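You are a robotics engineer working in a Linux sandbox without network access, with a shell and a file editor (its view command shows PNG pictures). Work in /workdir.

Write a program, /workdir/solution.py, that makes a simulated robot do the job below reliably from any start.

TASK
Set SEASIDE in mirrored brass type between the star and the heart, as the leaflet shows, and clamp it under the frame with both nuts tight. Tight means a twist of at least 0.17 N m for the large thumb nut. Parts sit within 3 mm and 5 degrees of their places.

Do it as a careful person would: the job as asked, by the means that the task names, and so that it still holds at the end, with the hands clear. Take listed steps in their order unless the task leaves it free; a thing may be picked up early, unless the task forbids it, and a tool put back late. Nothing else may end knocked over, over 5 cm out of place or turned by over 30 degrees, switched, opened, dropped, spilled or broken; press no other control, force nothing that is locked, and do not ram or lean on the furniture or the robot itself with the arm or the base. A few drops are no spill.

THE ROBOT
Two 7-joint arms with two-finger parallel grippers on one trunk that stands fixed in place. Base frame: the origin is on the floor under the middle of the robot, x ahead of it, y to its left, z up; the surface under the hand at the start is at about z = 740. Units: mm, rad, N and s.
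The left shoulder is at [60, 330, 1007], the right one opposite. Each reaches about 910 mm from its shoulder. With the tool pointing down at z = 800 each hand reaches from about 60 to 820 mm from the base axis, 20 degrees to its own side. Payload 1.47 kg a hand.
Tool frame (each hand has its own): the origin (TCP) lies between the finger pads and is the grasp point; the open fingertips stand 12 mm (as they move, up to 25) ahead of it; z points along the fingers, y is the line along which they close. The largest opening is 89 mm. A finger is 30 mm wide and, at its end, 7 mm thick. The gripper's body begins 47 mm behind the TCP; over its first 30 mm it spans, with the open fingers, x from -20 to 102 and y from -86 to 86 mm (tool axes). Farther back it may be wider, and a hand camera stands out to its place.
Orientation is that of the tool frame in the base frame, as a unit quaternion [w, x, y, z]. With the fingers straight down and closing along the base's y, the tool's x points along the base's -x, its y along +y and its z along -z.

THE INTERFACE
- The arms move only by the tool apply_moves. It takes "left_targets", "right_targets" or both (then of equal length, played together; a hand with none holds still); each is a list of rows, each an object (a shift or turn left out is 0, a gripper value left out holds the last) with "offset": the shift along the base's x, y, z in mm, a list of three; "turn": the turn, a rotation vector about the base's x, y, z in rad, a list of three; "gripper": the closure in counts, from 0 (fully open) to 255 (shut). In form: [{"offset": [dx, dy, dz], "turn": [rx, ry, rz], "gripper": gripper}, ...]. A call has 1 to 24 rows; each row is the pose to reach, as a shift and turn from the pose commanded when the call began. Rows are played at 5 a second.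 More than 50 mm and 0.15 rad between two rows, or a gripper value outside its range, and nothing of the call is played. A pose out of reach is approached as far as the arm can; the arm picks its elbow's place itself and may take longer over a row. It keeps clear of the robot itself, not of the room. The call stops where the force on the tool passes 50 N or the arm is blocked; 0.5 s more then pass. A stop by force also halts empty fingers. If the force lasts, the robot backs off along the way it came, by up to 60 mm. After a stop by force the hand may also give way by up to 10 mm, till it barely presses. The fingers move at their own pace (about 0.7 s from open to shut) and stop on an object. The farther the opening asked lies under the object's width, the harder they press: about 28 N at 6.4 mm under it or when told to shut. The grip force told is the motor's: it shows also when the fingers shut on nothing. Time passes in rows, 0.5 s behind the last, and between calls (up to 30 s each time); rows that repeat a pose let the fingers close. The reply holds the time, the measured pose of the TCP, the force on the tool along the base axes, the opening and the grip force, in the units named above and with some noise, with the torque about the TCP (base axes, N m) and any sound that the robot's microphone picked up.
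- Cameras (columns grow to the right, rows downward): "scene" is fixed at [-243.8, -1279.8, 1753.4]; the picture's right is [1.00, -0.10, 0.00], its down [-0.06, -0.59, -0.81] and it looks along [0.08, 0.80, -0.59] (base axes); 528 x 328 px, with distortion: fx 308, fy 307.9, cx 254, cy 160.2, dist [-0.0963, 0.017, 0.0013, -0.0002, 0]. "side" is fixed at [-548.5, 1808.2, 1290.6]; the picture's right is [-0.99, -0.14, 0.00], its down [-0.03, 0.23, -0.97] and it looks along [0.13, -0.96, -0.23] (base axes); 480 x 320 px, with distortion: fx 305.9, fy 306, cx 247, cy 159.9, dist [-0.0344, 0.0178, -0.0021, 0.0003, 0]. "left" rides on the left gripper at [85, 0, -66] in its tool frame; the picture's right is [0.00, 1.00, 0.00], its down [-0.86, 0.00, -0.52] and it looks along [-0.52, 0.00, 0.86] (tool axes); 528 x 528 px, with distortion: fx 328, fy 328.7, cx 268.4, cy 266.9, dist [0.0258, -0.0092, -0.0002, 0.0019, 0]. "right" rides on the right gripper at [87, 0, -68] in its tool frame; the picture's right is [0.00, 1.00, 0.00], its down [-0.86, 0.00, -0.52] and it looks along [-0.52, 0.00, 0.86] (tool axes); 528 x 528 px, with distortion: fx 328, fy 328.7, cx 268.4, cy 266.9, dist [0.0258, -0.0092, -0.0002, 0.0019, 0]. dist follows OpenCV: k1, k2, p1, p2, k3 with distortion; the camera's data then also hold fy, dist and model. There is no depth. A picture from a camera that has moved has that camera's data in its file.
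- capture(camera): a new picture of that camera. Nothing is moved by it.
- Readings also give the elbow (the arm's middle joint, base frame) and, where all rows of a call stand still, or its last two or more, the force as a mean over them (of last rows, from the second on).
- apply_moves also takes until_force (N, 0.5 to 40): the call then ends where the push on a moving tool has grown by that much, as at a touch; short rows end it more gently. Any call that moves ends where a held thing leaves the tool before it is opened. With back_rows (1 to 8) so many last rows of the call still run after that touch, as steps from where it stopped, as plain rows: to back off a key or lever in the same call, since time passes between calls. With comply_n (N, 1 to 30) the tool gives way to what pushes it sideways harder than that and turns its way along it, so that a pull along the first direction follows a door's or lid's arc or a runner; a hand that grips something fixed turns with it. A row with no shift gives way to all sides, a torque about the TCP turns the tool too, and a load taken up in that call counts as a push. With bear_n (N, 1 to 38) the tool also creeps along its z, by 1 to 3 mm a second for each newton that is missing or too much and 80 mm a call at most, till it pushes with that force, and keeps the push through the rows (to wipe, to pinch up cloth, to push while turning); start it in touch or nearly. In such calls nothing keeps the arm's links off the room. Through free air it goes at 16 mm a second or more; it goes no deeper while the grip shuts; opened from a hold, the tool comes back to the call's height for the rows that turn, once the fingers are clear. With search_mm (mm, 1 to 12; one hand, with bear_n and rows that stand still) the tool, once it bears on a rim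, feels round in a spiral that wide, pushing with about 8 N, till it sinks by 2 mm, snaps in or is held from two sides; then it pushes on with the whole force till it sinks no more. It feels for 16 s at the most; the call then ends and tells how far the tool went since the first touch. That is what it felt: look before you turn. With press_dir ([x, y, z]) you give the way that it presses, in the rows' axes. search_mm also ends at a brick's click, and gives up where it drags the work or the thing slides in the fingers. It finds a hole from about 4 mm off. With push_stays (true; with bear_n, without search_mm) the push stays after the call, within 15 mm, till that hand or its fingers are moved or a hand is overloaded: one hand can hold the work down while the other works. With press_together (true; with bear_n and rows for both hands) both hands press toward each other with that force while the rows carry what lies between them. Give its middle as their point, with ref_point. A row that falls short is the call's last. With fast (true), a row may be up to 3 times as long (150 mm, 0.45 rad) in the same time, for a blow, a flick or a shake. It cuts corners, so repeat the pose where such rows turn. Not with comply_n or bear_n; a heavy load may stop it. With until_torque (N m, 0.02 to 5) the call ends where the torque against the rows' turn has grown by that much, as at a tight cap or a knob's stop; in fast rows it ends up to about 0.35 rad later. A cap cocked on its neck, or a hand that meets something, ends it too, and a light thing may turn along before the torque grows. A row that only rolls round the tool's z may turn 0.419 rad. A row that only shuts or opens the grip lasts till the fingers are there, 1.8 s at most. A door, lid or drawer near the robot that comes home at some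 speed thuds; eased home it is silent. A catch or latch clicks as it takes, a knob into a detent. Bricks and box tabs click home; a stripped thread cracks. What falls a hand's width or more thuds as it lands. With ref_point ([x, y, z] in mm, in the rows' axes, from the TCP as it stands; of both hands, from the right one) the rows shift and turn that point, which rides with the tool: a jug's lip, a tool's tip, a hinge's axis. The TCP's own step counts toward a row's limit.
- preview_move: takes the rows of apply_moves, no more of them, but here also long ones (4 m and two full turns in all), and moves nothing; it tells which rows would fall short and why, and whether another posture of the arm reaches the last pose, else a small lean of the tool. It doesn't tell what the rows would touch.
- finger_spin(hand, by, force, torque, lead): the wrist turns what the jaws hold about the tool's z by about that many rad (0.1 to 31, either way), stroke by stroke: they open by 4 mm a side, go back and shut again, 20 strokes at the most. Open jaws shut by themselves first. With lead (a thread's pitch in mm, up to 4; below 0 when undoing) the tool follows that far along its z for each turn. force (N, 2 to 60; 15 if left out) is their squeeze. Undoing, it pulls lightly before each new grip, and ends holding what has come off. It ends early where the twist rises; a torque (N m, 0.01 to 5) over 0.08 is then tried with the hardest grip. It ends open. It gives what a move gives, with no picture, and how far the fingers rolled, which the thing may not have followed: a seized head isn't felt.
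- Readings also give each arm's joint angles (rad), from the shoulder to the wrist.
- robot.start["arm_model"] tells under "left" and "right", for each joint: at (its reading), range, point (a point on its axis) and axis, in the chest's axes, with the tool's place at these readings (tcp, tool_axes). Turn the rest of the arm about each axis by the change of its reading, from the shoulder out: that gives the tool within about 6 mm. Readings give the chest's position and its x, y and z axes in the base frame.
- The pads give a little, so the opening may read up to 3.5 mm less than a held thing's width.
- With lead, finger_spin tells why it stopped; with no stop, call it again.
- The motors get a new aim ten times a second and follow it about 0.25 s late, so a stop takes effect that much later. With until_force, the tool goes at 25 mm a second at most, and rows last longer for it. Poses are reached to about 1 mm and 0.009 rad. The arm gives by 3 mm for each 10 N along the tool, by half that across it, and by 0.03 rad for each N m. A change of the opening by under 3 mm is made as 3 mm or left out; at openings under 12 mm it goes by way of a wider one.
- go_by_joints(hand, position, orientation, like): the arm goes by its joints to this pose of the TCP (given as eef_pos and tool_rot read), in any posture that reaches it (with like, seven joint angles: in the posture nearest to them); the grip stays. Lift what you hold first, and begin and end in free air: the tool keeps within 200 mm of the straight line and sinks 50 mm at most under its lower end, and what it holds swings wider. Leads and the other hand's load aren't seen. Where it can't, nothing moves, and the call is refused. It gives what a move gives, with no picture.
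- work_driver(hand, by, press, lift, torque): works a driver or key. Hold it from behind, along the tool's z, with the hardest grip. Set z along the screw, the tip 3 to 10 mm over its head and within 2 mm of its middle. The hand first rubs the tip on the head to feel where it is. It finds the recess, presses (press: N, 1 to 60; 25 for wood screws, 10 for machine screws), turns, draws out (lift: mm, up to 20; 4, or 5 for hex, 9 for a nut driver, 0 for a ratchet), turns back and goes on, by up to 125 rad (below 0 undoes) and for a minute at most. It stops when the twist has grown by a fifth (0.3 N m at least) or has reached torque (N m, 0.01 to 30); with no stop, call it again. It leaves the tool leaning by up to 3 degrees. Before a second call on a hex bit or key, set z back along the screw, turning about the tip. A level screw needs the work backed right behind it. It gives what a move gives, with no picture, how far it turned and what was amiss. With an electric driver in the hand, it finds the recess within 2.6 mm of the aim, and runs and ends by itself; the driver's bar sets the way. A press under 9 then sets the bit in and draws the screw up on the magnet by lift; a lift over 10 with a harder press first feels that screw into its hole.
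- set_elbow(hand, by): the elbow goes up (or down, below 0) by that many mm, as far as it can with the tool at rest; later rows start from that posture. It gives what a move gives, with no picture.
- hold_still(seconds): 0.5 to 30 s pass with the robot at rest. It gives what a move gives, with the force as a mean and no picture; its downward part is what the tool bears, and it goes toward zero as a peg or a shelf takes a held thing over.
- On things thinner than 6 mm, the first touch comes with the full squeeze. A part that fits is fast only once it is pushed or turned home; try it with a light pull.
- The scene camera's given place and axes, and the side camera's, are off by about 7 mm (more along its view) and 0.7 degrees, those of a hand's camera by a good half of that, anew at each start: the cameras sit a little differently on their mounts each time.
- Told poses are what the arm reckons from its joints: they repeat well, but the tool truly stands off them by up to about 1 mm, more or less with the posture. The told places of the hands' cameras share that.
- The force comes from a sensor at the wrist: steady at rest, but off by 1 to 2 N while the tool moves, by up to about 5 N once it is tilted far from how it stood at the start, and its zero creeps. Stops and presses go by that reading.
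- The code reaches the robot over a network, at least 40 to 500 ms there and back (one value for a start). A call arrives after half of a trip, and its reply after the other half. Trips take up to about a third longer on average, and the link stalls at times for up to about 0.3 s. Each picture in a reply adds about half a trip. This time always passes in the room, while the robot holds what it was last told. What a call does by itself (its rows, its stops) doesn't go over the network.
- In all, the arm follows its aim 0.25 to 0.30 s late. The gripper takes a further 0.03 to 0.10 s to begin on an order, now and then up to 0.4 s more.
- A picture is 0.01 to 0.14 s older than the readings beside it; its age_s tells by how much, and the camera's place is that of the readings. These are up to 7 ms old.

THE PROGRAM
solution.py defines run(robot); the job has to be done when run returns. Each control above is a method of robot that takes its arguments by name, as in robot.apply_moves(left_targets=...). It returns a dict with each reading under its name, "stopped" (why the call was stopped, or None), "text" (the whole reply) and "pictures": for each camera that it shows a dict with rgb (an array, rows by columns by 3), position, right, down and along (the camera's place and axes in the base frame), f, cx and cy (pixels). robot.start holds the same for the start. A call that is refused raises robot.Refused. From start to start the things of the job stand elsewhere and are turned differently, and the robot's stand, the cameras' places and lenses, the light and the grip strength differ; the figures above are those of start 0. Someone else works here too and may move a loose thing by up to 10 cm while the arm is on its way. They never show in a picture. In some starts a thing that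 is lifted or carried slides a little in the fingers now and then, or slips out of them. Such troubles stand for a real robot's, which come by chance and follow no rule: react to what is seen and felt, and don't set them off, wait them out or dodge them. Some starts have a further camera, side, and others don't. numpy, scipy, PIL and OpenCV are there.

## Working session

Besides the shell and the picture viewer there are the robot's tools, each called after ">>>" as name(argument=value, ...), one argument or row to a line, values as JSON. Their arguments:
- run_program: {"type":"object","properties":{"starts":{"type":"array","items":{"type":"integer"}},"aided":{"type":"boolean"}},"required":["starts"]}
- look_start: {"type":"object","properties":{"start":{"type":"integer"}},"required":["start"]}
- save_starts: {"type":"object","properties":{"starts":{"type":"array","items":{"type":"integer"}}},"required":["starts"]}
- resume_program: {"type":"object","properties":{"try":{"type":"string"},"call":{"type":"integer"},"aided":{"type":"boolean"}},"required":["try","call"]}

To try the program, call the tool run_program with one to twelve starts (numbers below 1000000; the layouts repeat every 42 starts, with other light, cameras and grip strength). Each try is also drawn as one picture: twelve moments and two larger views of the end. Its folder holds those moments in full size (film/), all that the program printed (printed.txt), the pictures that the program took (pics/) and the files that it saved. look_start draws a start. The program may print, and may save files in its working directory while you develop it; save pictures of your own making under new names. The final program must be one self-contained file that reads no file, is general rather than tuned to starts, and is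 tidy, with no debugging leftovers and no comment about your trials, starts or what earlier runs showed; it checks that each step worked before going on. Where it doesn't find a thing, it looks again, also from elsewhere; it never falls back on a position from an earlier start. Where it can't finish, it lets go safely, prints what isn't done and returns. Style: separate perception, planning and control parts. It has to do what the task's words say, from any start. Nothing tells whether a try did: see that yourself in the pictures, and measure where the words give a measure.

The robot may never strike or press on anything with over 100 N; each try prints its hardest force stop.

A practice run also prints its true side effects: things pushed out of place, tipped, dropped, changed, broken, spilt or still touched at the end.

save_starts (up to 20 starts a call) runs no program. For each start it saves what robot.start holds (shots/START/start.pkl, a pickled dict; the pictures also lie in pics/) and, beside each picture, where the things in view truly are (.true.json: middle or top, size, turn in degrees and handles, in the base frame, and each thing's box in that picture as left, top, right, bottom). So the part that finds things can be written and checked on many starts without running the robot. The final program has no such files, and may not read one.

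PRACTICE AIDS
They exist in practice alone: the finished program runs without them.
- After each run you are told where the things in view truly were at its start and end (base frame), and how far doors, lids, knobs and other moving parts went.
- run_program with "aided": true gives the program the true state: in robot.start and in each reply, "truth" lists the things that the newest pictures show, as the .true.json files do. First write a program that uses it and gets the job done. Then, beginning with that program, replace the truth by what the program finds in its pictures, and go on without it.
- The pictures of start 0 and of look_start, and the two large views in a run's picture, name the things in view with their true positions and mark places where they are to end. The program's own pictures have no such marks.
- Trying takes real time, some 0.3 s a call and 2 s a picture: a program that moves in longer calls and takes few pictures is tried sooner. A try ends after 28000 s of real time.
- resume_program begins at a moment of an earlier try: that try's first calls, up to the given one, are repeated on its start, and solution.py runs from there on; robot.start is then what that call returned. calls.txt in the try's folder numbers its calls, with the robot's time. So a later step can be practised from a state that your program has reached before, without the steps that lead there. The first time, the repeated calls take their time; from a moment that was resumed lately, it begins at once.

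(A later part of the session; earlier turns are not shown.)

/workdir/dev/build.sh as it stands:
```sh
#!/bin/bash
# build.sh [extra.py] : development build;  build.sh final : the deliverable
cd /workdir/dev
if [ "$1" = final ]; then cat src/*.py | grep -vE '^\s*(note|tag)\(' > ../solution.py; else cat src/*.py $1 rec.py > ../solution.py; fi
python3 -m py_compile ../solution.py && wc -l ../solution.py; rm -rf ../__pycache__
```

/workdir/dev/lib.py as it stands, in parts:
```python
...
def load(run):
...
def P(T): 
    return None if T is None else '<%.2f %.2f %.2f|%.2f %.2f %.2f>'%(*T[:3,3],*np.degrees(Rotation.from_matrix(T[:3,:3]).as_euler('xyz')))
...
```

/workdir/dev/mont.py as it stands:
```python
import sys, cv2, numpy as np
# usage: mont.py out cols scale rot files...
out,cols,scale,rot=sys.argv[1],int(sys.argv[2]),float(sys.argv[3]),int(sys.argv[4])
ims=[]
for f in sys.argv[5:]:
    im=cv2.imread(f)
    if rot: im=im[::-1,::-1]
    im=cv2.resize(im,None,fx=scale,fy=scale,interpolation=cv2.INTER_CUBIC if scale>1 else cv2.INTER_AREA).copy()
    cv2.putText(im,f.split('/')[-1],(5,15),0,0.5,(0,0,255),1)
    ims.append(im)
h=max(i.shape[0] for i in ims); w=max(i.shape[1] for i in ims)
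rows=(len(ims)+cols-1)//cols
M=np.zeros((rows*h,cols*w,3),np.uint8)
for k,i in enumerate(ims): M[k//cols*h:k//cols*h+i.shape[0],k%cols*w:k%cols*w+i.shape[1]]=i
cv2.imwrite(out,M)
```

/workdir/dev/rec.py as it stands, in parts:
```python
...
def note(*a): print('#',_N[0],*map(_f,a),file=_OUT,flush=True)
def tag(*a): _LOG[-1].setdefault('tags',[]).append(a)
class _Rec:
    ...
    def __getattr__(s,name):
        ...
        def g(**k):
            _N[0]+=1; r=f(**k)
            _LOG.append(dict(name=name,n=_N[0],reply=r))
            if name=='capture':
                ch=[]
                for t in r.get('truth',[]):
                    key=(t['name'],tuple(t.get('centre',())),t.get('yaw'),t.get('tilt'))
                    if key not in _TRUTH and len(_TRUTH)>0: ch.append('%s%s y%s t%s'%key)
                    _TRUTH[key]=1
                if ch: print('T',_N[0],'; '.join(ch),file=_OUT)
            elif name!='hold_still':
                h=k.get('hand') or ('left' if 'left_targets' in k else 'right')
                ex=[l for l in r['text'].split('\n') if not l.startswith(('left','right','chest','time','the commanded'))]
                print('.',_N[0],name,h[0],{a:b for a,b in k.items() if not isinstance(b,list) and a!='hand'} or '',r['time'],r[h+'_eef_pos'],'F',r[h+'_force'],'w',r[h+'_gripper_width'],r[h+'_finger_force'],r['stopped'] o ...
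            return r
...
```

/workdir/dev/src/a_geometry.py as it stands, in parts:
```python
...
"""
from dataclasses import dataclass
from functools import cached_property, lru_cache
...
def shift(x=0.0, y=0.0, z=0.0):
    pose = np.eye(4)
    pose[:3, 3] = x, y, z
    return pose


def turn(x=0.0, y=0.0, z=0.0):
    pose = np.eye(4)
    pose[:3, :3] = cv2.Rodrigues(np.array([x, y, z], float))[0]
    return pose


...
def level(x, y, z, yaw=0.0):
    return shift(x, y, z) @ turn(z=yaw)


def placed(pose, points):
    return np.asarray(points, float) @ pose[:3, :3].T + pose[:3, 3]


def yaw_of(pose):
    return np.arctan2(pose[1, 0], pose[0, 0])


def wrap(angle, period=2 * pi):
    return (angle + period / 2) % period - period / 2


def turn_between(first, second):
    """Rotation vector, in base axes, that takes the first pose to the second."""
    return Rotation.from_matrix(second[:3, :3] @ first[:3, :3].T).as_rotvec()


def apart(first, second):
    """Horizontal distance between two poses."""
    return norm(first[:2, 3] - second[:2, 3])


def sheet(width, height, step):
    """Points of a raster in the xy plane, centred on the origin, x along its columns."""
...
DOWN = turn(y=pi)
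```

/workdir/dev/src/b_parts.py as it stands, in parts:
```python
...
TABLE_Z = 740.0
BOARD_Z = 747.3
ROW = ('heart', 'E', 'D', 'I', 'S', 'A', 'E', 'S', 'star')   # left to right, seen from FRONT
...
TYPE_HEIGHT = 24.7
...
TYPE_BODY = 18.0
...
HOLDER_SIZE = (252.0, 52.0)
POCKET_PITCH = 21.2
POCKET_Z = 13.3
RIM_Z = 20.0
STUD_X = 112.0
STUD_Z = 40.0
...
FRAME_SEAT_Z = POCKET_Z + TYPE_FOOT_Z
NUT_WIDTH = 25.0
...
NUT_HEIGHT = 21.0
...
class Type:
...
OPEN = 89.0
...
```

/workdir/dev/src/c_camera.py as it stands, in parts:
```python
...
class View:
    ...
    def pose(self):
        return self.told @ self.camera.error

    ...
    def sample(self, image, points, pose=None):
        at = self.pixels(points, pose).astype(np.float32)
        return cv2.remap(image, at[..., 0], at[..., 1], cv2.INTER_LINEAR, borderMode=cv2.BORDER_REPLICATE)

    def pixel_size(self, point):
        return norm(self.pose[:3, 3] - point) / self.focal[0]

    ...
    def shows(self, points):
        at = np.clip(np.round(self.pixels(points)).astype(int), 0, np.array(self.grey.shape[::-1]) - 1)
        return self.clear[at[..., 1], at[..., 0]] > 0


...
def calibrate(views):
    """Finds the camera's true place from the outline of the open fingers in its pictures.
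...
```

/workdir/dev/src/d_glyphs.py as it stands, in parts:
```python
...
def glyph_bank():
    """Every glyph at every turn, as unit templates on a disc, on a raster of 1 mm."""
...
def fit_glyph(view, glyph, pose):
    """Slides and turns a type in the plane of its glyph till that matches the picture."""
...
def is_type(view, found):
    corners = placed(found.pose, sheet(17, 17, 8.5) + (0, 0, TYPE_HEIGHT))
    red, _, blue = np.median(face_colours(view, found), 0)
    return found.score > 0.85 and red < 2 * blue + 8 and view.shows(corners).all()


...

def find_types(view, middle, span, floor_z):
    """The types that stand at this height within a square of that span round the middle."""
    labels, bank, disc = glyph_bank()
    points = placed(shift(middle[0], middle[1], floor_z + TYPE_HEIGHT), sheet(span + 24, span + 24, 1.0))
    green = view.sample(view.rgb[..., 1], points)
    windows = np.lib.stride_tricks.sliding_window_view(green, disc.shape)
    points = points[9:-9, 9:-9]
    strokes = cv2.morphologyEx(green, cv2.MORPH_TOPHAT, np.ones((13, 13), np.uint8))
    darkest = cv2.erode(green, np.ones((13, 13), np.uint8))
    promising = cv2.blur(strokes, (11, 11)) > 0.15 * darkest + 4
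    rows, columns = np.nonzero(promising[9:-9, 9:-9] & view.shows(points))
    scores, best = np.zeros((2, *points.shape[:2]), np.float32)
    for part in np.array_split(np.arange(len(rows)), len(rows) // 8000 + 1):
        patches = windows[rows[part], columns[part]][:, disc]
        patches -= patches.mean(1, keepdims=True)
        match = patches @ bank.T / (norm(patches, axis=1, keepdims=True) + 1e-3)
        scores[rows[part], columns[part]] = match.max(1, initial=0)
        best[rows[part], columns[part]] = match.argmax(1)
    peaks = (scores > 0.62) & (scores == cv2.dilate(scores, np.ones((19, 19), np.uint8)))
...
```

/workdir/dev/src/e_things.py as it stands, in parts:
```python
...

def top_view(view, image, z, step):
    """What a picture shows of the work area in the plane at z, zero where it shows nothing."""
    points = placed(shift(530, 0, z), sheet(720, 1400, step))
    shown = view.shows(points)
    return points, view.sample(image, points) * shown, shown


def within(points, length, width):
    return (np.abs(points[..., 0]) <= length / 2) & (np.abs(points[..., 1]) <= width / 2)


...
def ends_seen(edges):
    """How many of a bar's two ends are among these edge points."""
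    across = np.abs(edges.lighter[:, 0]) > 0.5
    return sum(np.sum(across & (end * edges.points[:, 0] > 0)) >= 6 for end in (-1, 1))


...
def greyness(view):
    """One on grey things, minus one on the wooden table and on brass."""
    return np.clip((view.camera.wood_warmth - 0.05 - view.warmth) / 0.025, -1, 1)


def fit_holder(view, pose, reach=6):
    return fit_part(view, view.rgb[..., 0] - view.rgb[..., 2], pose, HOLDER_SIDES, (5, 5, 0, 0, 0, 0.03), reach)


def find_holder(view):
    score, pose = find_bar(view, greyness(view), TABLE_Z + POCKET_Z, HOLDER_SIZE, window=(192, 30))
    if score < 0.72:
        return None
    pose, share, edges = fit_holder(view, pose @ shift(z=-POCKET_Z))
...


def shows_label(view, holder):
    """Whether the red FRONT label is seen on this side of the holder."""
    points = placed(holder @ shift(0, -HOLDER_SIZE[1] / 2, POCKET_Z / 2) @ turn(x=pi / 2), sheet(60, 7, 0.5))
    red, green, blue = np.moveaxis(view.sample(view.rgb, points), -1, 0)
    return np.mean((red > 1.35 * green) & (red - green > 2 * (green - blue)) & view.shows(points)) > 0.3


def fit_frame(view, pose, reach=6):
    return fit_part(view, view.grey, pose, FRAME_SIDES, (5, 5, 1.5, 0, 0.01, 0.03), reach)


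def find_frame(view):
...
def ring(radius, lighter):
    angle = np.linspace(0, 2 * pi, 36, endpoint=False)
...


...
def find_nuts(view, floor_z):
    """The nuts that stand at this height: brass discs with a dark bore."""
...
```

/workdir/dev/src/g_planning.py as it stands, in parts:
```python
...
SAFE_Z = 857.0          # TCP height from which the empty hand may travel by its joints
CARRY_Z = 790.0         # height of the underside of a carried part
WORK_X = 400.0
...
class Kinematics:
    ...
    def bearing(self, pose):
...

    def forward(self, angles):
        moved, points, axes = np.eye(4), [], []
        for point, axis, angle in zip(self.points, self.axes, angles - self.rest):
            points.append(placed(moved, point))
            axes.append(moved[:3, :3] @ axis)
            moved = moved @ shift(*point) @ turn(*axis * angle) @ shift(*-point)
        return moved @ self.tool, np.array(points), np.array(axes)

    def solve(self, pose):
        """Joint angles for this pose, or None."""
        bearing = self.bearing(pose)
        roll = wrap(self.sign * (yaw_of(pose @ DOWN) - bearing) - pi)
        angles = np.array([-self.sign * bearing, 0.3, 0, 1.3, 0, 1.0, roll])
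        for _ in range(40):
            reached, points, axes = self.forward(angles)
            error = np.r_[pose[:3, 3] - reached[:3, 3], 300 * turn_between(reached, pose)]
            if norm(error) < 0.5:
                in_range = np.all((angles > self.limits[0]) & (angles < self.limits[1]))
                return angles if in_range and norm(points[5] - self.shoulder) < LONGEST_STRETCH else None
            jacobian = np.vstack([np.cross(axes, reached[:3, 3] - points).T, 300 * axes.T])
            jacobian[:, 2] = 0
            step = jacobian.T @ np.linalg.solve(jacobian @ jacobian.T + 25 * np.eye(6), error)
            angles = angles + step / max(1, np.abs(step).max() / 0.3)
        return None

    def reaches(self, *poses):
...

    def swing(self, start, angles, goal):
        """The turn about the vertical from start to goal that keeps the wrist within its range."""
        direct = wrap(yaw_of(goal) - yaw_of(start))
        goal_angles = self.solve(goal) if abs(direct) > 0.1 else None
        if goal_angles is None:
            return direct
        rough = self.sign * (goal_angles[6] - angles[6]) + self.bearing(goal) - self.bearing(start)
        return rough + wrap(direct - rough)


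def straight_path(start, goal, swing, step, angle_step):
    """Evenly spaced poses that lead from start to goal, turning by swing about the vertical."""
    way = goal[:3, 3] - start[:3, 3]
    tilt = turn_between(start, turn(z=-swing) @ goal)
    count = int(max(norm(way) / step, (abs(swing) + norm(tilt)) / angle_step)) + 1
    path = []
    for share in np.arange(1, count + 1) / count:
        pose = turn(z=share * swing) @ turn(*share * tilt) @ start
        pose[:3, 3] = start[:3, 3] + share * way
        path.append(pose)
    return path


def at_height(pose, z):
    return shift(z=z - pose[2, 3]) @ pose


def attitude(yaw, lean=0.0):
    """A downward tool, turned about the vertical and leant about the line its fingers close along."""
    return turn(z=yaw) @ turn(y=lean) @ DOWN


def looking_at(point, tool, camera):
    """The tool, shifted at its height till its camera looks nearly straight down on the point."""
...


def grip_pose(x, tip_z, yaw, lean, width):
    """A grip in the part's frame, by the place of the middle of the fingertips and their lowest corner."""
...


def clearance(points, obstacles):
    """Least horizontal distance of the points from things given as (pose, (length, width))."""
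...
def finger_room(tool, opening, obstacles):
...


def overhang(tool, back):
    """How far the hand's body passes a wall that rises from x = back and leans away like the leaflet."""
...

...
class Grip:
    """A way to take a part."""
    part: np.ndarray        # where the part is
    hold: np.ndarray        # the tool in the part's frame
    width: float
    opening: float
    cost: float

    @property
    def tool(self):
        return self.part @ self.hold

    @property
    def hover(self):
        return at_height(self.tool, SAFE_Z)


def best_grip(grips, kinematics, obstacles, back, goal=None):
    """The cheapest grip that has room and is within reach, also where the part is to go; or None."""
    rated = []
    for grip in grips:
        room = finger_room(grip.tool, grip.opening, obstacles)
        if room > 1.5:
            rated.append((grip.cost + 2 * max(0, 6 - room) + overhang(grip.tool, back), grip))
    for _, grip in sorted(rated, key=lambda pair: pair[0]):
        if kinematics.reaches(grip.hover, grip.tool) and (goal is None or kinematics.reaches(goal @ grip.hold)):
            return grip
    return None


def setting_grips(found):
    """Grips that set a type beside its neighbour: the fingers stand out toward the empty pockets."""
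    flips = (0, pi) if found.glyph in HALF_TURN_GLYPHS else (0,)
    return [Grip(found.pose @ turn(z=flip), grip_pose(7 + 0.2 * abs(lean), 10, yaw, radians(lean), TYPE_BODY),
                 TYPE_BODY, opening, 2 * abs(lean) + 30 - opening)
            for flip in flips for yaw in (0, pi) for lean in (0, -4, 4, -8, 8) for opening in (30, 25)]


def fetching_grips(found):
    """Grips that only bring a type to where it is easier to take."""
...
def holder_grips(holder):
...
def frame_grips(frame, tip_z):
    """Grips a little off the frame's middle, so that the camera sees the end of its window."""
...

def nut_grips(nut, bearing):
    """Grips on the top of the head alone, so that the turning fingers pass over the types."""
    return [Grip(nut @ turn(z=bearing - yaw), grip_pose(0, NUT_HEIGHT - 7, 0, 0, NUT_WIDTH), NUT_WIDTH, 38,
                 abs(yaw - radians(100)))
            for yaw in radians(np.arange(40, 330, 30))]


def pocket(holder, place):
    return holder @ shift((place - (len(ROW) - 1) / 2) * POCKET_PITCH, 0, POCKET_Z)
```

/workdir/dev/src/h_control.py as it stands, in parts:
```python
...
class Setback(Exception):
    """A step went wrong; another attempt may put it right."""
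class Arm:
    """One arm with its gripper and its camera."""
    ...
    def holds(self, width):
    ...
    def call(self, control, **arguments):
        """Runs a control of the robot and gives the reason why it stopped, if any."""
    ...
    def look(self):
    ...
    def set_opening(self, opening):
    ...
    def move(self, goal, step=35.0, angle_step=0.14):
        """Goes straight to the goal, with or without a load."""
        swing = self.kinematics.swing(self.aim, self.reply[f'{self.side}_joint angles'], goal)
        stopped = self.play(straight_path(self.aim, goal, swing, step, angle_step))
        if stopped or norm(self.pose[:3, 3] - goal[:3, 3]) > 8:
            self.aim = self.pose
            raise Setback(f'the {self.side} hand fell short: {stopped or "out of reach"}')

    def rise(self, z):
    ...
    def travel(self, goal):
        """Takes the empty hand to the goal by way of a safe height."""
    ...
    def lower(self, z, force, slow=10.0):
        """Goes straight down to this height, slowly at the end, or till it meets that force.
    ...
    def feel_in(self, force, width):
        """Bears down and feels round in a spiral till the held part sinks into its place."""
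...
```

>>> run_program(
  starts=[0],
  aided=true,
)

```text
start 0: the program ran to its end; ended at 52 s after 33 calls; force stops 0; side effects: none; picture: runs/010_start0/film.png
truly, at the start (base frame, mm): type holder middle [599.0, 30.0, 760.0], turned 44.0 degrees; star type middle [612.0, 218.0, 760.0], turned -90.0 degrees; letter s type middle [684.0, 278.0, 760.0], turned 90.0 degrees; letter e type middle [540.0, 398.0, 760.0], turned -82.0 degrees; letter a type middle [540.0, 218.0, 760.0], turned -90.0 degrees; letter s type middle [612.0, 338.0, 760.0], turned 0.0 degrees; letter i type middle [540.0, 338.0, 760.0], turned -96.0 degrees; letter d type middle [700.0, 338.0, 760.0], turned -30.0 degrees; letter e type middle [612.0, 278.0, 760.0], turned 180.0 degrees; heart type middle [540.0, 278.0, 760.0], turned -85.0 degrees; clamp frame middle [666.0, -290.0, 756.0], turned -111.0 degrees; large thumb nut middle [574.0, -247.0, 758.0], turned -77.0 degrees; large thumb nut middle [567.0, -316.0, 758.0], turned -91.0 degrees; letter t type middle [612.0, 398.0, 760.0], turned 85.0 degrees; type board middle [610.0, 320.0, 744.0], turned -90.0 degrees; letter r type middle [684.0, 398.0, 760.0], turned -90.0 degrees
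truly, at the end (base frame, mm): type holder middle [400.0, 11.0, 760.0], turned 86.0 degrees; letter s type middle [684.0, 278.0, 760.0], turned 90.0 degrees; letter e type middle [540.0, 398.0, 760.0], turned -82.0 degrees; letter a type middle [540.0, 218.0, 760.0], turned -90.0 degrees; letter s type middle [612.0, 338.0, 760.0], turned 0.0 degrees; letter i type middle [540.0, 338.0, 760.0], turned -96.0 degrees; letter d type middle [700.0, 338.0, 760.0], turned -30.0 degrees; letter e type middle [612.0, 278.0, 760.0], turned 180.0 degrees; heart type middle [540.0, 278.0, 760.0], turned -85.0 degrees; clamp frame middle [666.0, -290.0, 756.0], turned -111.0 degrees; large thumb nut middle [574.0, -247.0, 758.0], turned -77.0 degrees; large thumb nut middle [567.0, -316.0, 758.0], turned -91.0 degrees; red tape gun middle [399.0, -628.0, 769.0], turned 0.0 degrees; eyelet tin middle [515.0, -525.0, 755.0], turned -84.0 degrees; letter f type middle [684.0, 218.0, 760.0], turned -90.0 degrees; type board middle [610.0, 320.0, 744.0], turned -90.0 degrees
truly, parts that move: brown carton left wall turns from 90 (shut) to 0 (open) degrees: 2 at the start, 2 to 2 on the way, 2 at the end
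^^^^^
  File "solution.py", line 1150, in run
    job.slide_holder()
    ~~~~~~~~~~~~~~~~^^
  File "solution.py", line 1011, in slide_holder
    self.holder = self.holder @ turn(z=pi * labels.index(True))
                                            ~~~~~~~~~~~~^^^^^^
ValueError: True is not in list
```

```bash
cd /workdir && python3 dev/mont.py /tmp/m.png 2 1 0 $(ls runs/010_start0/pics/*.png | tail -2); grep '^#' runs/010_start0/trace.txt | tail -2
```

```text
# 30 work <397.9 10.7 740.0|0.0 0.0 85.9> [False False]
# 33 work [False False]
```

View /tmp/m.png

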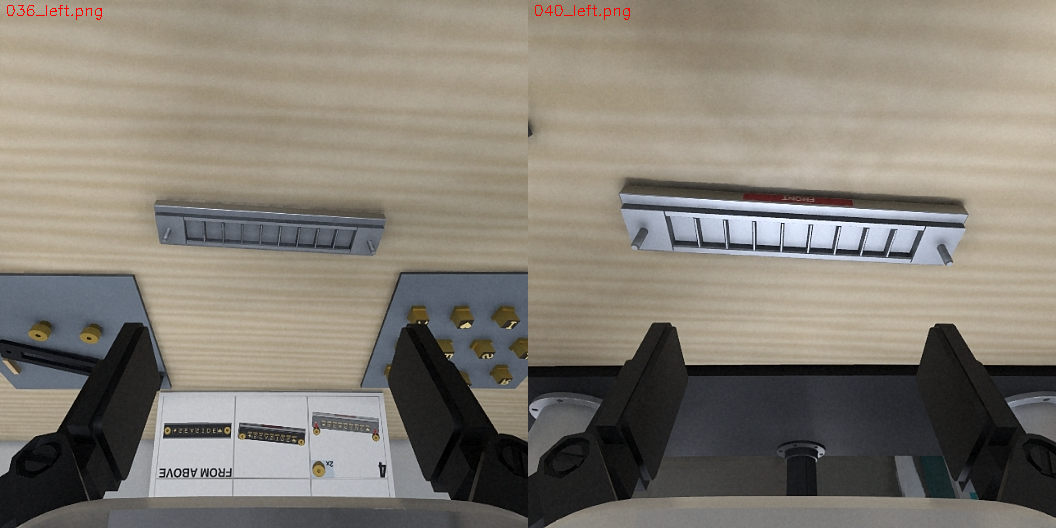

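```bash
cd /workdir/dev && python3 - <<'EOF'
s=open('src/e_things.py').read()
a=s.index("    points = placed(holder @ shift(0, -HOLDER"); b=s.index("def fit_frame")
s=s[:a]+'''    flank = holder @ shift(0, -HOLDER_SIZE[1] / 2, POCKET_Z / 2) @ turn(x=pi / 2)
    points = placed(flank, sheet(80, 30, 1.0))
    red, green, blue = np.moveaxis(view.sample(view.rgb, points), -1, 0)
    label = (red > 1.35 * green) & (red - green > 2 * (green - blue)) & view.shows(points)
    return label.sum() > 150 and placed(inv(flank), view.pose[:3, 3])[2] > 0


'''+s[b:]
open('src/e_things.py','w').write(s)
EOF
cat > t19.py <<'EOF'
from lib import *
V=load('010'); H=find_holder(V[30]); print([shows_label(V[k],H@turn(z=a)) for k in (30,33) for a in (0,pi)],P(H),P(find_holder(V[33])))
EOF
python3 t19.py; ./build.sh
```

```text
[np.False_, np.False_, np.True_, np.False_] <398.05 10.73 740.00|0.00 0.00 85.93> <403.71 11.61 740.00|0.00 0.00 86.09>
1199 ../solution.py
```

>>> run_program(
  starts=[0],
  aided=true,
)

```text
start 0: the program ran to its end; ended at 67 s after 42 calls; force stops 0; side effects: none; picture: runs/011_start0/film.png
truly, at the start (base frame, mm): type holder middle [599.0, 30.0, 760.0], turned 44.0 degrees; star type middle [612.0, 218.0, 760.0], turned -90.0 degrees; letter s type middle [684.0, 278.0, 760.0], turned 90.0 degrees; letter e type middle [540.0, 398.0, 760.0], turned -82.0 degrees; letter a type middle [540.0, 218.0, 760.0], turned -90.0 degrees; letter s type middle [612.0, 338.0, 760.0], turned 0.0 degrees; letter i type middle [540.0, 338.0, 760.0], turned -96.0 degrees; letter d type middle [700.0, 338.0, 760.0], turned -30.0 degrees; letter e type middle [612.0, 278.0, 760.0], turned 180.0 degrees; heart type middle [540.0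, 278.0, 760.0], turned -85.0 degrees; clamp frame middle [666.0, -290.0, 756.0], turned -111.0 degrees; large thumb nut middle [574.0, -247.0, 758.0], turned -77.0 degrees; large thumb nut middle [567.0, -316.0, 758.0], turned -91.0 degrees; letter t type middle [612.0, 398.0, 760.0], turned 85.0 degrees; type board middle [610.0, 320.0, 744.0], turned -90.0 degrees; letter r type middle [684.0, 398.0, 760.0], turned -90.0 degrees
truly, at the end (base frame, mm): type holder middle [400.0, 11.0, 760.0], turned 86.0 degrees; star type middle [612.0, 218.0, 760.0], turned -90.0 degrees; letter s type middle [684.0, 278.0, 760.0], turned 90.0 degrees; letter e type middle [540.0, 398.0, 760.0], turned -82.0 degrees; letter a type middle [540.0, 218.0, 760.0], turned -90.0 degrees; letter s type middle [612.0, 338.0, 760.0], turned 0.0 degrees; letter i type middle [540.0, 338.0, 760.0], turned -96.0 degrees; letter d type middle [700.0, 338.0, 760.0], turned -30.0 degrees; letter e type middle [612.0, 278.0, 760.0], turned 180.0 degrees; heart type middle [458.0, 78.0, 752.0], turned 162.0 degrees; clamp frame middle [666.0, -290.0, 756.0], turned -111.0 degrees; large thumb nut middle [574.0, -247.0, 758.0], turned -77.0 degrees; large thumb nut middle [567.0, -316.0, 758.0], turned -91.0 degrees; red tape gun middle [399.0, -628.0, 769.0], turned 0.0 degrees; eyelet tin middle [515.0, -525.0, 755.0], turned -84.0 degrees; letter f type middle [684.0, 218.0, 760.0], turned -90.0 degrees
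truly, parts that move: brown carton left wall turns from 90 (shut) to 0 (open) degrees: 2 at the start, 2 to 2 on the way, 2 at the end
^^^^^^^^^^^^^^^^^^^^^^^^^^
  File "solution.py", line 880, in move
    raise Setback(f'the {self.side} hand fell short: {stopped or "out of reach"}')
<run_path>.Setback: the left hand fell short: stopped in row 17 (left hand): the held thing left the tool; the commanded pose is now the measured one
```

```bash
cd /workdir && cut -c1-250 runs/011_start0/trace.txt | grep -v '^T' | sed -n '23,34p'
```

```text
# 30 work <397.5 10.3 740.0|0.0 0.0 86.0> [False False]
. 31 go_by_joints l  49.2 [450.5, 9.1, 900.2] F [-0.1, -0.4, -0.2] w 88.0 0.0  
# 33 work [True False]
. 34 go_by_joints l  52.8 [538.9, 270.8, 856.4] F [-0.2, -0.3, -0.2] w 88.0 0.0  
. 35 apply_moves l  54.1 [539.1, 270.5, 856.6] F [-0.1, -0.3, -0.3] w 30.8 0.1  
# 37 grip <540.9 279.3 747.3|0.0 0.0 -85.0> <7.0 0.0 34.5|180.0 0.0 180.0>
. 38 apply_moves l  56.6 [541.8, 272.7, 856.6] F [-0.1, -0.2, -0.3] w 30.8 0.0  
. 39 apply_moves l {'until_force': 5} 60.7 [541.4, 272.4, 781.6] F [0.0, -0.4, -0.2] w 30.8 0.0  
. 40 apply_moves l  61.7 [541.5, 272.4, 781.9] F [0.2, -0.3, 0.2] w 18.0 28.2  
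. 41 apply_moves l  63.0 [540.8, 272.5, 824.6] F [0.0, -0.4, -1.0] w 18.0 28.0  
. 42 apply_moves l  67.0 [439.2, 50.1, 824.3] F [-0.2, -0.1, -0.3] w 0.0 22.4 stopped in row 17 (left hand): the held thing left the tool; the commanded pose is now the measured one ['stopped in row 17 (left hand): the held thing left the tool; the c
  File "solution.py", line 1196, in run
```

View /workdir/runs/011_start0/film.png

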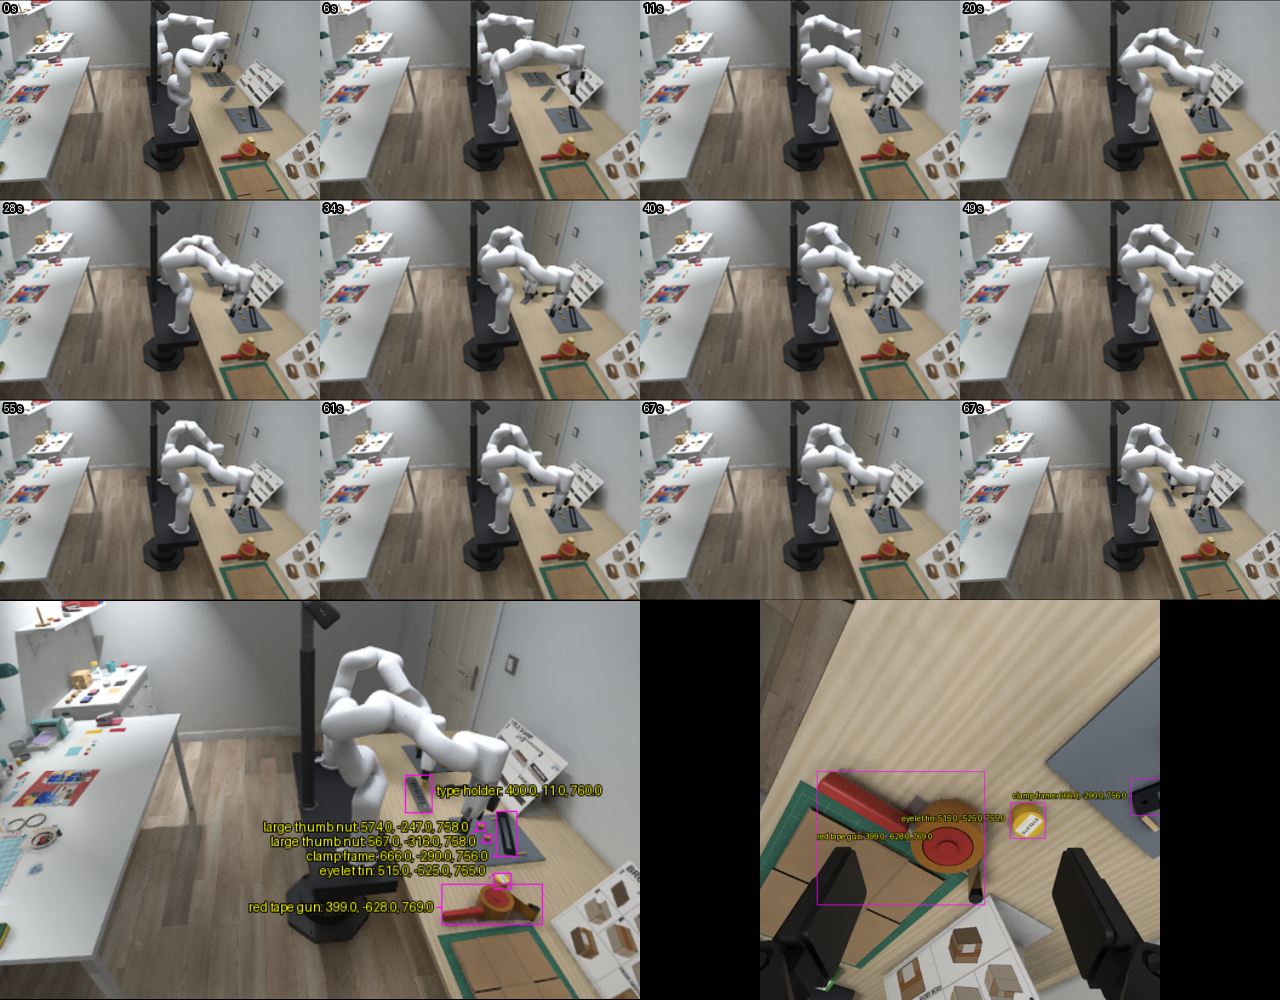

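```bash
cd /workdir/dev && python3 - <<'EOF'
s=open('src/g_planning.py').read()
s=s.replace("""        bearing = self.bearing(pose)
        roll = wrap(self.sign * (yaw_of(pose @ DOWN) - bearing) - pi)
        angles = np.array([-self.sign * bearing, 0.3, 0, 1.3, 0, 1.0, roll])""","""        angles = np.array([-self.sign * self.bearing(pose), 0.3, 0, 1.3, 0, 1.0, self.roll(pose)])""")
s=s.replace("    def forward(self","""    def roll(self, pose):
        \"\"\"About the angle of the last joint.\"\"\"
        return wrap(self.sign * (yaw_of(pose @ DOWN) - self.bearing(pose)) - pi)

    def forward(self""")
a=s.index("    def swing("); b=s.index("def straight_path")
s=s[:a]+'''    def swing(self, start, goal):
        """The turn about the vertical from start to goal that keeps the wrist within its range."""
        direct = wrap(yaw_of(goal) - yaw_of(start))
        if abs(direct) < 0.1:
            return direct
        return self.sign * (self.roll(goal) - self.roll(start)) + self.bearing(goal) - self.bearing(start)


'''+s[b:]
a=s.index("def best_grip"); b=s.index("def setting_grips")
s=s[:a]+'''def best_grip(grips, arm, obstacles, back, goals=()):
    """The cheapest grip that has room and is within reach, also at one of the part's goals; or None."""
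    kinematics = arm.kinematics
    rated = []
    for grip in grips:
        others = [obstacle for obstacle in obstacles if apart(obstacle[0], grip.part) > 1e-6]
        room = finger_room(grip.tool, grip.opening, others)
        if room < 1.5:
            continue
        detour = min(2.0, 0.05 * apart(arm.aim, grip.tool)) + min(2.0, norm(turn_between(arm.aim, grip.tool)))
        cost = grip.cost + 2 * max(0, 6 - room) + overhang(grip.tool, back) + detour
        rated += [(cost + 2 * abs(kinematics.swing(grip.tool, goal @ grip.hold)), replace(grip, goal=goal))
                  for goal in goals]
    for cost, grip in sorted(rated, key=lambda pair: pair[0]):
        if kinematics.reaches(grip.hover, grip.tool, grip.goal @ grip.hold):
            return replace(grip, cost=cost)
    return None


'''+s[b:]
s=s.replace("    cost: float\n","    cost: float\n    goal: np.ndarray = None     # where the part is to go\n")
s=s.replace("goals=()):","goals):")
a=s.index("def nut_grips"); b=s.index("def pocket")
s=s[:a]+'''def nut_grips(nut):
    """Grips on the top of the head alone, so that the turning fingers pass over the types."""
    return [Grip(nut @ turn(z=yaw), grip_pose(0, NUT_HEIGHT - 7, 0, 0, NUT_WIDTH), NUT_WIDTH, 38, 0)
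            for yaw in radians(np.arange(0, 360, 30))]


'''+s[b:]
open('src/g_planning.py','w').write(s)
s=open('src/a_geometry.py').read().replace("import dataclass","import dataclass, replace"); open('src/a_geometry.py','w').write(s)
s=open('src/h_control.py').read().replace("self.kinematics.swing(self.aim, self.reply[f'{self.side}_joint angles'], goal)","self.kinematics.swing(self.aim, goal)"); open('src/h_control.py','w').write(s)
s=open('src/e_things.py').read()
s=s.replace("def fit_holder(",'''def floor_under(view, pose, radius):
    """The height of what a thing stands on, by the colour round it: a grey board or the table."""
    points = placed(at_height(pose, BOARD_Z), ring(radius, 1).points)
    grey = view.sample(greyness(view).astype(np.float32), points[None])[0] > 0
    return BOARD_Z if grey[view.shows(points)].sum() > 0.35 * view.shows(points).sum() else TABLE_Z


def moved_to_floor(view, pose, height, floor_z):
    """The pose, moved along the line of sight to its top till it stands on that floor."""
    eye, top = view.pose[:3, 3], placed(pose, (0, 0, height))
    return shift(*(top - eye) * (floor_z - pose[2, 3]) / (top[2] - eye[2])) @ pose


def standing_types(view):
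    """The types that stand on a board or on the table."""
    types = []
    for found in find_types(view, BOARD_Z):
        floor_z = floor_under(view, found.pose, 23)
        types.append(fit_glyph(view, found.glyph, moved_to_floor(view, found.pose, TYPE_HEIGHT, floor_z)))
    return types


def fit_holder(''')
s+='''

def standing_nuts(view):
    """The nuts that stand on a board or on the table."""
    return [moved_to_floor(view, nut, NUT_HEIGHT, floor_under(view, nut, 22)) for nut in find_nuts(view, BOARD_Z)]
'''
a=s.index("def top_view"); b=s.index("def within")
tv=s[a:b]; s=s[:a]+s[b:]
open('src/e_things.py','w').write(s)
open('src/c_camera.py','a').write("\n\n"+tv.rstrip()+"\n")
s=open('src/d_glyphs.py').read()
a=s.index("def find_types"); b=s.index("    strokes = ")
s=s[:a]+'''def find_types(view, floor_z):
    """The upright types in a picture, taken to stand at this height."""
    labels, bank, disc = glyph_bank()
    points, green, shown = top_view(view, view.rgb[..., 1], floor_z + TYPE_HEIGHT, 1.0)
    windows = np.lib.stride_tricks.sliding_window_view(np.pad(green, 9), disc.shape)
'''+s[b:]
s=s.replace("    rows, columns = np.nonzero(promising[9:-9, 9:-9] & view.shows(points))","    near = view.pixel_size(points) < 1.5\n    rows, columns = np.nonzero(promising & near & (cv2.erode(shown.astype(np.uint8), np.ones((13, 13))) > 0))")
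s=s.replace("found.score > 0.85","found.score > 0.87")
open('src/d_glyphs.py','w').write(s)
s=open('src/c_camera.py').read().replace("norm(self.pose[:3, 3] - point) / self.focal[0]","norm(self.pose[:3, 3] - point, axis=-1) / self.focal[0]"); open('src/c_camera.py','w').write(s)
s=open('src/g_planning.py').read()
a=s.index("def at_height"); b=s.index("def attitude"); ah=s[a:b]; s=s[:a]+s[b:]; open('src/g_planning.py','w').write(s)
s=open('src/a_geometry.py').read().replace("def placed(",ah+"def placed("); open('src/a_geometry.py','w').write(s)
EOF
cat > src/i_job.py <<'EOF'


# ======================================================================================
# The job
# ======================================================================================

class Job:
    def __init__(self, robot):
        self.left, self.right = Arm(robot, 'left'), Arm(robot, 'right')
        self.holder = None
        self.types = []
        self.frame = None
        self.nuts = []
        self.back = 0.0
        self.load = None

    def park(self, arm):
        sign = arm.kinematics.sign
        rest = shift(350, sign * 480, 1000) @ attitude(sign * 0.9)
        if apart(arm.aim, rest) > 10:
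            arm.travel(rest)

    def make_room_for(self, arm):
        self.park(self.right if arm is self.left else self.left)

    def scan(self, arm, near, z):
        """Pictures of the arm's side of the table, beginning with those that show the place near."""
        self.make_room_for(arm)
        sign, ahead = arm.kinematics.sign, 0.6 * (z - TABLE_Z) - 50
        first = np.array([np.clip(near[0] - ahead, 280, 540), near[1]])
        spots = [np.array([x, sign * y]) for x in (290, 410, 530) for y in (-130, 0, 130, 260, 390)]
        for x, y in [first, *sorted(spots, key=lambda spot: norm(spot - first))]:
            poses = [shift(x, y, z) @ attitude(sign * yaw, -0.16) for yaw in (0, 0.3, 0.6, 0.9)]
            reachable = [pose for pose in poses if arm.kinematics.reaches(pose)]
            if reachable:
                arm.travel(reachable[0])
                if arm.opening < OPEN - 2:
                    arm.set_opening(OPEN)
                yield arm.look()

    def search(self, arm, near, z, find, what):
        for view in self.scan(arm, near, z):
            found = find(view)
            if found is not None:
                return found
        raise Setback(f'{what} is not to be seen')

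    def get_ready(self):
        for arm, y in ((self.right, -310), (self.left, 270)):
            views = []
            for view in self.scan(arm, (640, y), 1030):
                views.append(view)
                if len(views) >= 2 and calibrate(views) > 0.85:
                    break
            else:
                raise Setback(f'the {arm.side} camera does not show the fingers')
            for view in views:
                if arm is self.left:
                    self.note_types(view)
                else:
                    self.note_nuts(view)
                    self.frame = find_frame(view) if self.frame is None else self.frame
        self.back = max(t.pose[0, 3] for t in self.types) + 55
        note('survey', self.frame, self.nuts, len(self.types))

    def off_holder(self, pose):
        return self.holder is None or not within(placed(inv(self.holder), pose[:3, 3]), *np.add(HOLDER_SIZE, 10))

    @staticmethod
    def plain_in(view, pose):
        points = placed(pose, sheet(36, 36, 18) + (0, 0, 23))
        return view.shows(points).all() and view.pixel_size(pose[:3, 3]) < 1.0

    def note_types(self, view):
        seen = [t for t in standing_types(view) if self.off_holder(t.pose)]
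        self.types = seen + [t for t in self.types
                             if not self.plain_in(view, t.pose) and all(apart(t.pose, s.pose) > 15 for s in seen)]

    def note_nuts(self, view):
        seen = [nut for nut in standing_nuts(view) if self.off_holder(nut)]
        self.nuts = seen + [nut for nut in self.nuts
                            if not self.plain_in(view, nut) and all(apart(nut, s) > 15 for s in seen)]

    def obstacles(self):
        things = [(t.pose, (TYPE_BODY, TYPE_BODY)) for t in self.types] + [(nut, (NUT_WIDTH, NUT_WIDTH)) for nut in self.nuts]
        return things + [(self.holder, HOLDER_SIZE)]

    def approach(self, arm, plan, renew, viewpoint=lambda grip: grip.hover):
        """Hovers over a part till a fresh look leaves the planned grip as it was."""
        self.make_room_for(arm)
        grip = plan()
        for _ in range(6):
            arm.travel(viewpoint(grip))
            arm.set_opening(grip.opening)
            renew(arm.look())
            last, grip = grip, plan()
            note('plan', grip.part, grip.hold, grip.opening, grip.cost)
            if apart(last.tool, grip.tool) < 12 and norm(turn_between(last.tool, grip.tool)) < 0.2 and last.opening == grip.opening:
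                return grip
        raise Setback('the part does not stay in one place')

    def take(self, arm, grip):
        arm.move(grip.hover)
        if arm.lower(grip.tool[2, 3], force=5, slow=4) > 1.5:
            raise Setback('the fingers met something on the way down')
        arm.set_opening(0)
        if not arm.holds(grip.width):
            arm.set_opening(grip.opening)
            raise Setback('the grip missed')
        astray = (grip.hold @ inv(arm.pose) @ grip.part)[0, 3]
        return shift(x=-astray) @ grip.hold

    def place_holder(self):
        y = (np.mean([t.pose[1, 3] for t in self.types]) + self.frame[1, 3]) / 2
        goals = [level(WORK_X, y, TABLE_Z, yaw) for yaw in (pi / 2, -pi / 2)]
        self.holder = self.search(self.left, (620, y), 1100, find_holder, 'the holder')
        for _ in range(3):
            if apart(self.holder, goals[0]) < 40 and abs(wrap(yaw_of(self.holder) - pi / 2, pi)) < radians(10):
                return
            self.slide_holder(goals)
            self.holder = self.search(self.left, (WORK_X, y), 1000, find_holder, 'the holder')
            note('work', self.holder)
        raise Setback('the holder does not come to the work place')

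    def slide_holder(self, goals):
        def plan(arm):
            return best_grip(holder_grips(self.holder), arm, [], self.back, goals)

        def renew(view):
            holder, share, edges = fit_holder(view, self.holder)
            note('holder', holder, share, ends_seen(edges))
            if share < 0.7:
                raise Setback('the holder has moved')
            self.holder = holder

        arm = min((arm for arm in (self.left, self.right) if plan(arm)), key=lambda arm: plan(arm).cost)
        grip = self.approach(arm, lambda: plan(arm), renew)
        self.take(arm, grip)
        arm.move(level(*grip.goal[:3, 3], yaw_of(grip.part)) @ grip.hold, step=12)
        arm.move(grip.goal @ grip.hold, step=12, angle_step=0.06)
        arm.set_opening(grip.opening)
        arm.rise(SAFE_Z)

    def find_front(self):
        arm = self.left
        for distance in (50, 100):
            for holder in sorted((self.holder, self.holder @ turn(z=pi)), key=lambda pose: pose[0, 1], reverse=True):
                arm.travel(holder @ shift(0, -distance, 160) @ attitude(pi / 2, -0.2))
                if shows_label(arm.look(), holder):
                    self.holder = holder
                    return
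        raise Setback('the FRONT label is not to be seen')

    def free_spot(self, arm):
        sign = arm.kinematics.sign
        spots = [level(x, self.holder[1, 3] + sign * y, TABLE_Z, yaw_of(self.holder)) for y in (200, 270) for x in (400, 330)]
        return max(spots, key=lambda spot: min(55, clearance(spot[None, :3, 3], self.obstacles())))

    def plan_type(self, place):
        arm = self.left

        def wanted(view=None):
            if view:
                self.note_types(view)
            return [t for t in self.types if t.glyph == ROW[place]] or None

        types = wanted() or self.search(arm, arm.aim[:2, 3], 980, wanted, f'the {ROW[place]} type')
        grip = best_grip([grip for t in types for grip in setting_grips(t)], arm, self.obstacles(), self.back,
                         [pocket(self.holder, place)])
        grip = grip or best_grip([grip for t in types for grip in fetching_grips(t)], arm, self.obstacles(), self.back,
                                 [self.free_spot(arm)])
        if grip is None:
            raise Setback('there is no room for the fingers')
        return grip

    def locate_holder(self, view, anchor):
        holder, share, edges = fit_holder(view, self.holder)
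        note('holder', holder, share, ends_seen(edges))
        if share < 0.6:
            raise Setback('the holder has moved')
        if anchor is not None:
            found = fit_glyph(view, ROW[anchor], pocket(holder, anchor))
            note('anchor', inv(pocket(holder, anchor)) @ found.pose, found.score)
            holder = shift(*(found.pose - pocket(holder, anchor))[:3, 3]) @ holder
        self.holder = holder

    def set_type(self, place):
        arm = self.left
        while True:
            grip = self.approach(arm, lambda: self.plan_type(place), self.note_types)
            self.types = [t for t in self.types if apart(t.pose, grip.part) > 1]
            hold = self.take(arm, grip)
            lift = CARRY_Z + hold[2, 3]
            arm.rise(lift)
            if not self.off_holder(grip.goal):
                break
            arm.move(at_height(grip.goal @ hold, lift))
            arm.lower((grip.goal @ hold)[2, 3] - 4, force=4)
            arm.set_opening(32)
            self.types.append(Type(ROW[place], grip.goal, 1.0))
        mark = placed(pocket(self.holder, place - 1), (0, 0, TYPE_HEIGHT)) if place else placed(self.holder, (-126, 0, RIM_Z))
        arm.move(looking_at(mark, at_height(pocket(self.holder, place) @ hold, lift), arm.camera))
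        view = arm.look()
        tag('inhand', ROW[place], hold)
        self.locate_holder(view, place - 1 if place else None)
        seat = pocket(self.holder, place) @ hold
        arm.move(at_height(seat, lift))
        left_over = arm.lower(seat[2, 3] - 2, force=5) - 2
        note('insert', ROW[place], left_over)
        if left_over > 2.5:
            arm.look()
            tag('rim', ROW[place], hold)
            arm.feel_in(8, 3)
            note('felt', inv(seat) @ arm.aim)
        arm.set_opening(30)
        arm.rise(SAFE_Z)

    def plan_frame(self):
        arm = self.right
        if self.frame is None:
            self.frame = self.search(arm, arm.aim[:2, 3], 1080, find_frame, 'the frame')
        seat = self.holder @ shift(z=FRAME_SEAT_Z)
        frame = level(*self.frame[:3, 3], yaw_of(self.frame))
        return best_grip(frame_grips(frame, -3), arm, [], self.back, [seat, seat @ turn(z=pi)])

    def lay_frame(self):
        arm = self.right

        def renew(view):
            frame, share, edges = fit_frame(view, self.frame)
            note('frame', frame, share, ends_seen(edges))
            self.frame = frame if share > 0.7 and ends_seen(edges) else None

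        grip = self.approach(arm, self.plan_frame, renew, lambda grip: at_height(grip.tool, 900))
        self.frame = None
        hold = self.take(arm, grip)
        lift = CARRY_Z + hold[2, 3]
        arm.rise(lift)
        seat = grip.goal
        flip = inv(self.holder) @ seat
        arm.move(at_height(seat @ hold, lift), step=25)
        for again in range(2):
            view = arm.look()
            tag('inframe', hold)
            frame, share, edges = fit_frame(view, view.tool @ inv(hold))
            note('held frame', inv(view.tool @ inv(hold)) @ frame, share, ends_seen(edges))
            hold = inv(frame) @ view.tool
            seen = find_types(view, TABLE_Z + POCKET_Z)
            places = [int(round(placed(inv(self.holder), t.pose[:3, 3])[0] / POCKET_PITCH)) + 4 for t in seen]
            note('row', places, [placed(inv(pocket(self.holder, p)), t.pose[:3, 3]) for p, t in zip(places, seen)])
            x = (np.array(places) - 4) * POCKET_PITCH
            local = np.array([placed(inv(self.holder), t.pose[:3, 3]) for t in seen])
            slope, y = np.polyfit(x, local[:, 1], 1)
            nearest = np.argmin([apart(t.pose, view.pose) for t in seen])
            self.holder = self.holder @ level(local[nearest, 0] - x[nearest], y, 0, slope)
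            seat = self.holder @ flip
            arm.move(at_height(seat @ hold, lift - 6))
        left_over = arm.lower((seat @ hold)[2, 3] - 2, force=6, slow=24) - 2
        note('frame in', left_over)
        arm.look()
        if left_over > 2.5:
            arm.feel_in(10, 3)
            note('felt', inv(seat @ hold) @ arm.aim)
            arm.look()
        arm.set_opening(60)
        arm.rise(SAFE_Z)

    def plan_nut(self, end):
        arm = self.right

        def wanted(view=None):
            if view:
                self.note_nuts(view)
            return self.nuts or None

        nuts = wanted() or self.search(arm, arm.aim[:2, 3], 980, wanted, 'a nut')
        goal = level(*placed(self.holder, (end * STUD_X, 0, STUD_Z)), -pi / 2)
        return best_grip([grip for nut in nuts for grip in nut_grips(nut)], arm, self.obstacles(), self.back, [goal])

    def screw_nut(self, end):
        arm = self.right
        grip = self.approach(arm, lambda: self.plan_nut(end), self.note_nuts,
                             lambda grip: looking_at(placed(grip.part, (0, 0, NUT_HEIGHT)), grip.hover, arm.camera))
        self.nuts = [nut for nut in self.nuts if apart(nut, grip.part) > 1]
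        hold = self.take(arm, grip)
        lift = CARRY_Z + hold[2, 3]
        arm.rise(lift)
        anchor = 0 if end < 0 else 8
        tool = at_height(grip.goal @ hold, lift)
        arm.move(looking_at(placed(pocket(self.holder, anchor), (0, 0, TYPE_HEIGHT)), tool, arm.camera))
        view = arm.look()
        tag('innut', hold)
        self.locate_holder(view, anchor)
        goal = level(*placed(self.holder, (end * STUD_X, 0, STUD_Z)), -pi / 2) @ hold
        arm.move(at_height(goal, lift))
        z = goal[2, 3]
        note('nut on', arm.lower(z - 8, force=4, slow=14) - 8)
        arm.look()
        for _ in range(5):
            stopped = arm.call('finger_spin', hand=arm.side, by=31, force=15, torque=0.3, lead=1.0)
            arm.aim = arm.pose
            note('spun', arm.aim[2, 3] - z, stopped)
            if stopped:
                break
        arm.look()
        arm.set_opening(45)
        arm.rise(SAFE_Z)
        arm.look()

    def attempt(self, step, *arguments):
        for _ in range(3):
            try:
                return step(*arguments)
            except Setback as setback:
                note('SETBACK', step.__name__, arguments, setback)
                for arm in (self.left, self.right):
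                    if arm.aim[2, 3] < SAFE_Z - 1:
                        arm.set_opening(max(32, arm.opening + 12))
                        arm.rise(SAFE_Z)
        raise Setback('gave up')


def run(robot):
    job = Job(robot)
    job.attempt(job.get_ready)
    job.attempt(job.place_holder)
    job.attempt(job.find_front)
    for place in range(9):
        job.attempt(job.set_type, place)
    job.attempt(job.lay_frame)
    for end in (-1, 1):
        job.attempt(job.screw_nut, end)
    job.park(job.right)
EOF
sed -i "s/'the commanded'))/'the commanded','stopped'))/" rec.py; ./build.sh
```

```text
1324 ../solution.py
```

>>> run_program(
  starts=[0],
  aided=true,
)

```text
start 0: the program ran to its end; ended at 474 s after 272 calls; force stops 0; side effects: none; picture: runs/012_start0/film.png
truly, at the start (base frame, mm): type holder middle [599.0, 30.0, 760.0], turned 44.0 degrees; star type middle [612.0, 218.0, 760.0], turned -90.0 degrees; letter s type middle [684.0, 278.0, 760.0], turned 90.0 degrees; letter e type middle [540.0, 398.0, 760.0], turned -82.0 degrees; letter a type middle [540.0, 218.0, 760.0], turned -90.0 degrees; letter s type middle [612.0, 338.0, 760.0], turned 0.0 degrees; letter i type middle [540.0, 338.0, 760.0], turned -96.0 degrees; letter d type middle [700.0, 338.0, 760.0], turned -30.0 degrees; letter e type middle [612.0, 278.0, 760.0], turned 180.0 degrees; heart type middle [540.0, 278.0, 760.0], turned -85.0 degrees; clamp frame middle [666.0, -290.0, 756.0], turned -111.0 degrees; large thumb nut middle [574.0, -247.0, 758.0], turned -77.0 degrees; large thumb nut middle [567.0, -316.0, 758.0], turned -91.0 degrees; letter t type middle [612.0, 398.0, 760.0], turned 85.0 degrees; type board middle [610.0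, 320.0, 744.0], turned -90.0 degrees; letter r type middle [684.0, 398.0, 760.0], turned -90.0 degrees
truly, at the end (base frame, mm): type holder middle [397.0, 12.0, 760.0], turned 87.0 degrees; star type middle [401.0, 96.0, 766.0], turned 87.0 degrees; letter s type middle [400.0, 74.0, 766.0], turned 87.0 degrees; letter e type middle [399.0, 54.0, 766.0], turned 87.0 degrees; letter a type middle [398.0, 33.0, 766.0], turned 88.0 degrees; letter s type middle [397.0, 11.0, 766.0], turned 87.0 degrees; letter i type middle [396.0, -9.0, 766.0], turned -93.0 degrees; letter d type middle [396.0, -30.0, 766.0], turned 87.0 degrees; letter e type middle [395.0, -51.0, 766.0], turned 87.0 degrees; heart type middle [394.0, -73.0, 766.0], turned 87.0 degrees; clamp frame middle [600.0, -206.0, 764.0], turned -106.0 degrees; large thumb nut middle [575.0, -247.0, 759.0], turned -76.0 degrees; letter t type middle [612.0, 398.0, 760.0], turned 85.0 degrees; type board middle [610.0, 320.0, 744.0], turned -90.0 degrees; letter r type middle [684.0, 398.0, 760.0], turned -90.0 degrees
truly, parts that move: brown carton left wall turns from 90 (shut) to 0 (open) degrees: 2 at the start, 2 to 2 on the way, 2 at the end
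().get('dev_run') or _run)(_Rec(robot))
         ~~~~~~~~~~~~~~~~~~~~~~~~~~~~~~~~~~^^^^^^^^^^^^^
  File "solution.py", line 1280, in run
    job.attempt(job.lay_frame)
    ~~~~~~~~~~~^^^^^^^^^^^^^^^
  File "solution.py", line 1270, in attempt
    raise Setback('gave up')
<run_path>.Setback: gave up
```

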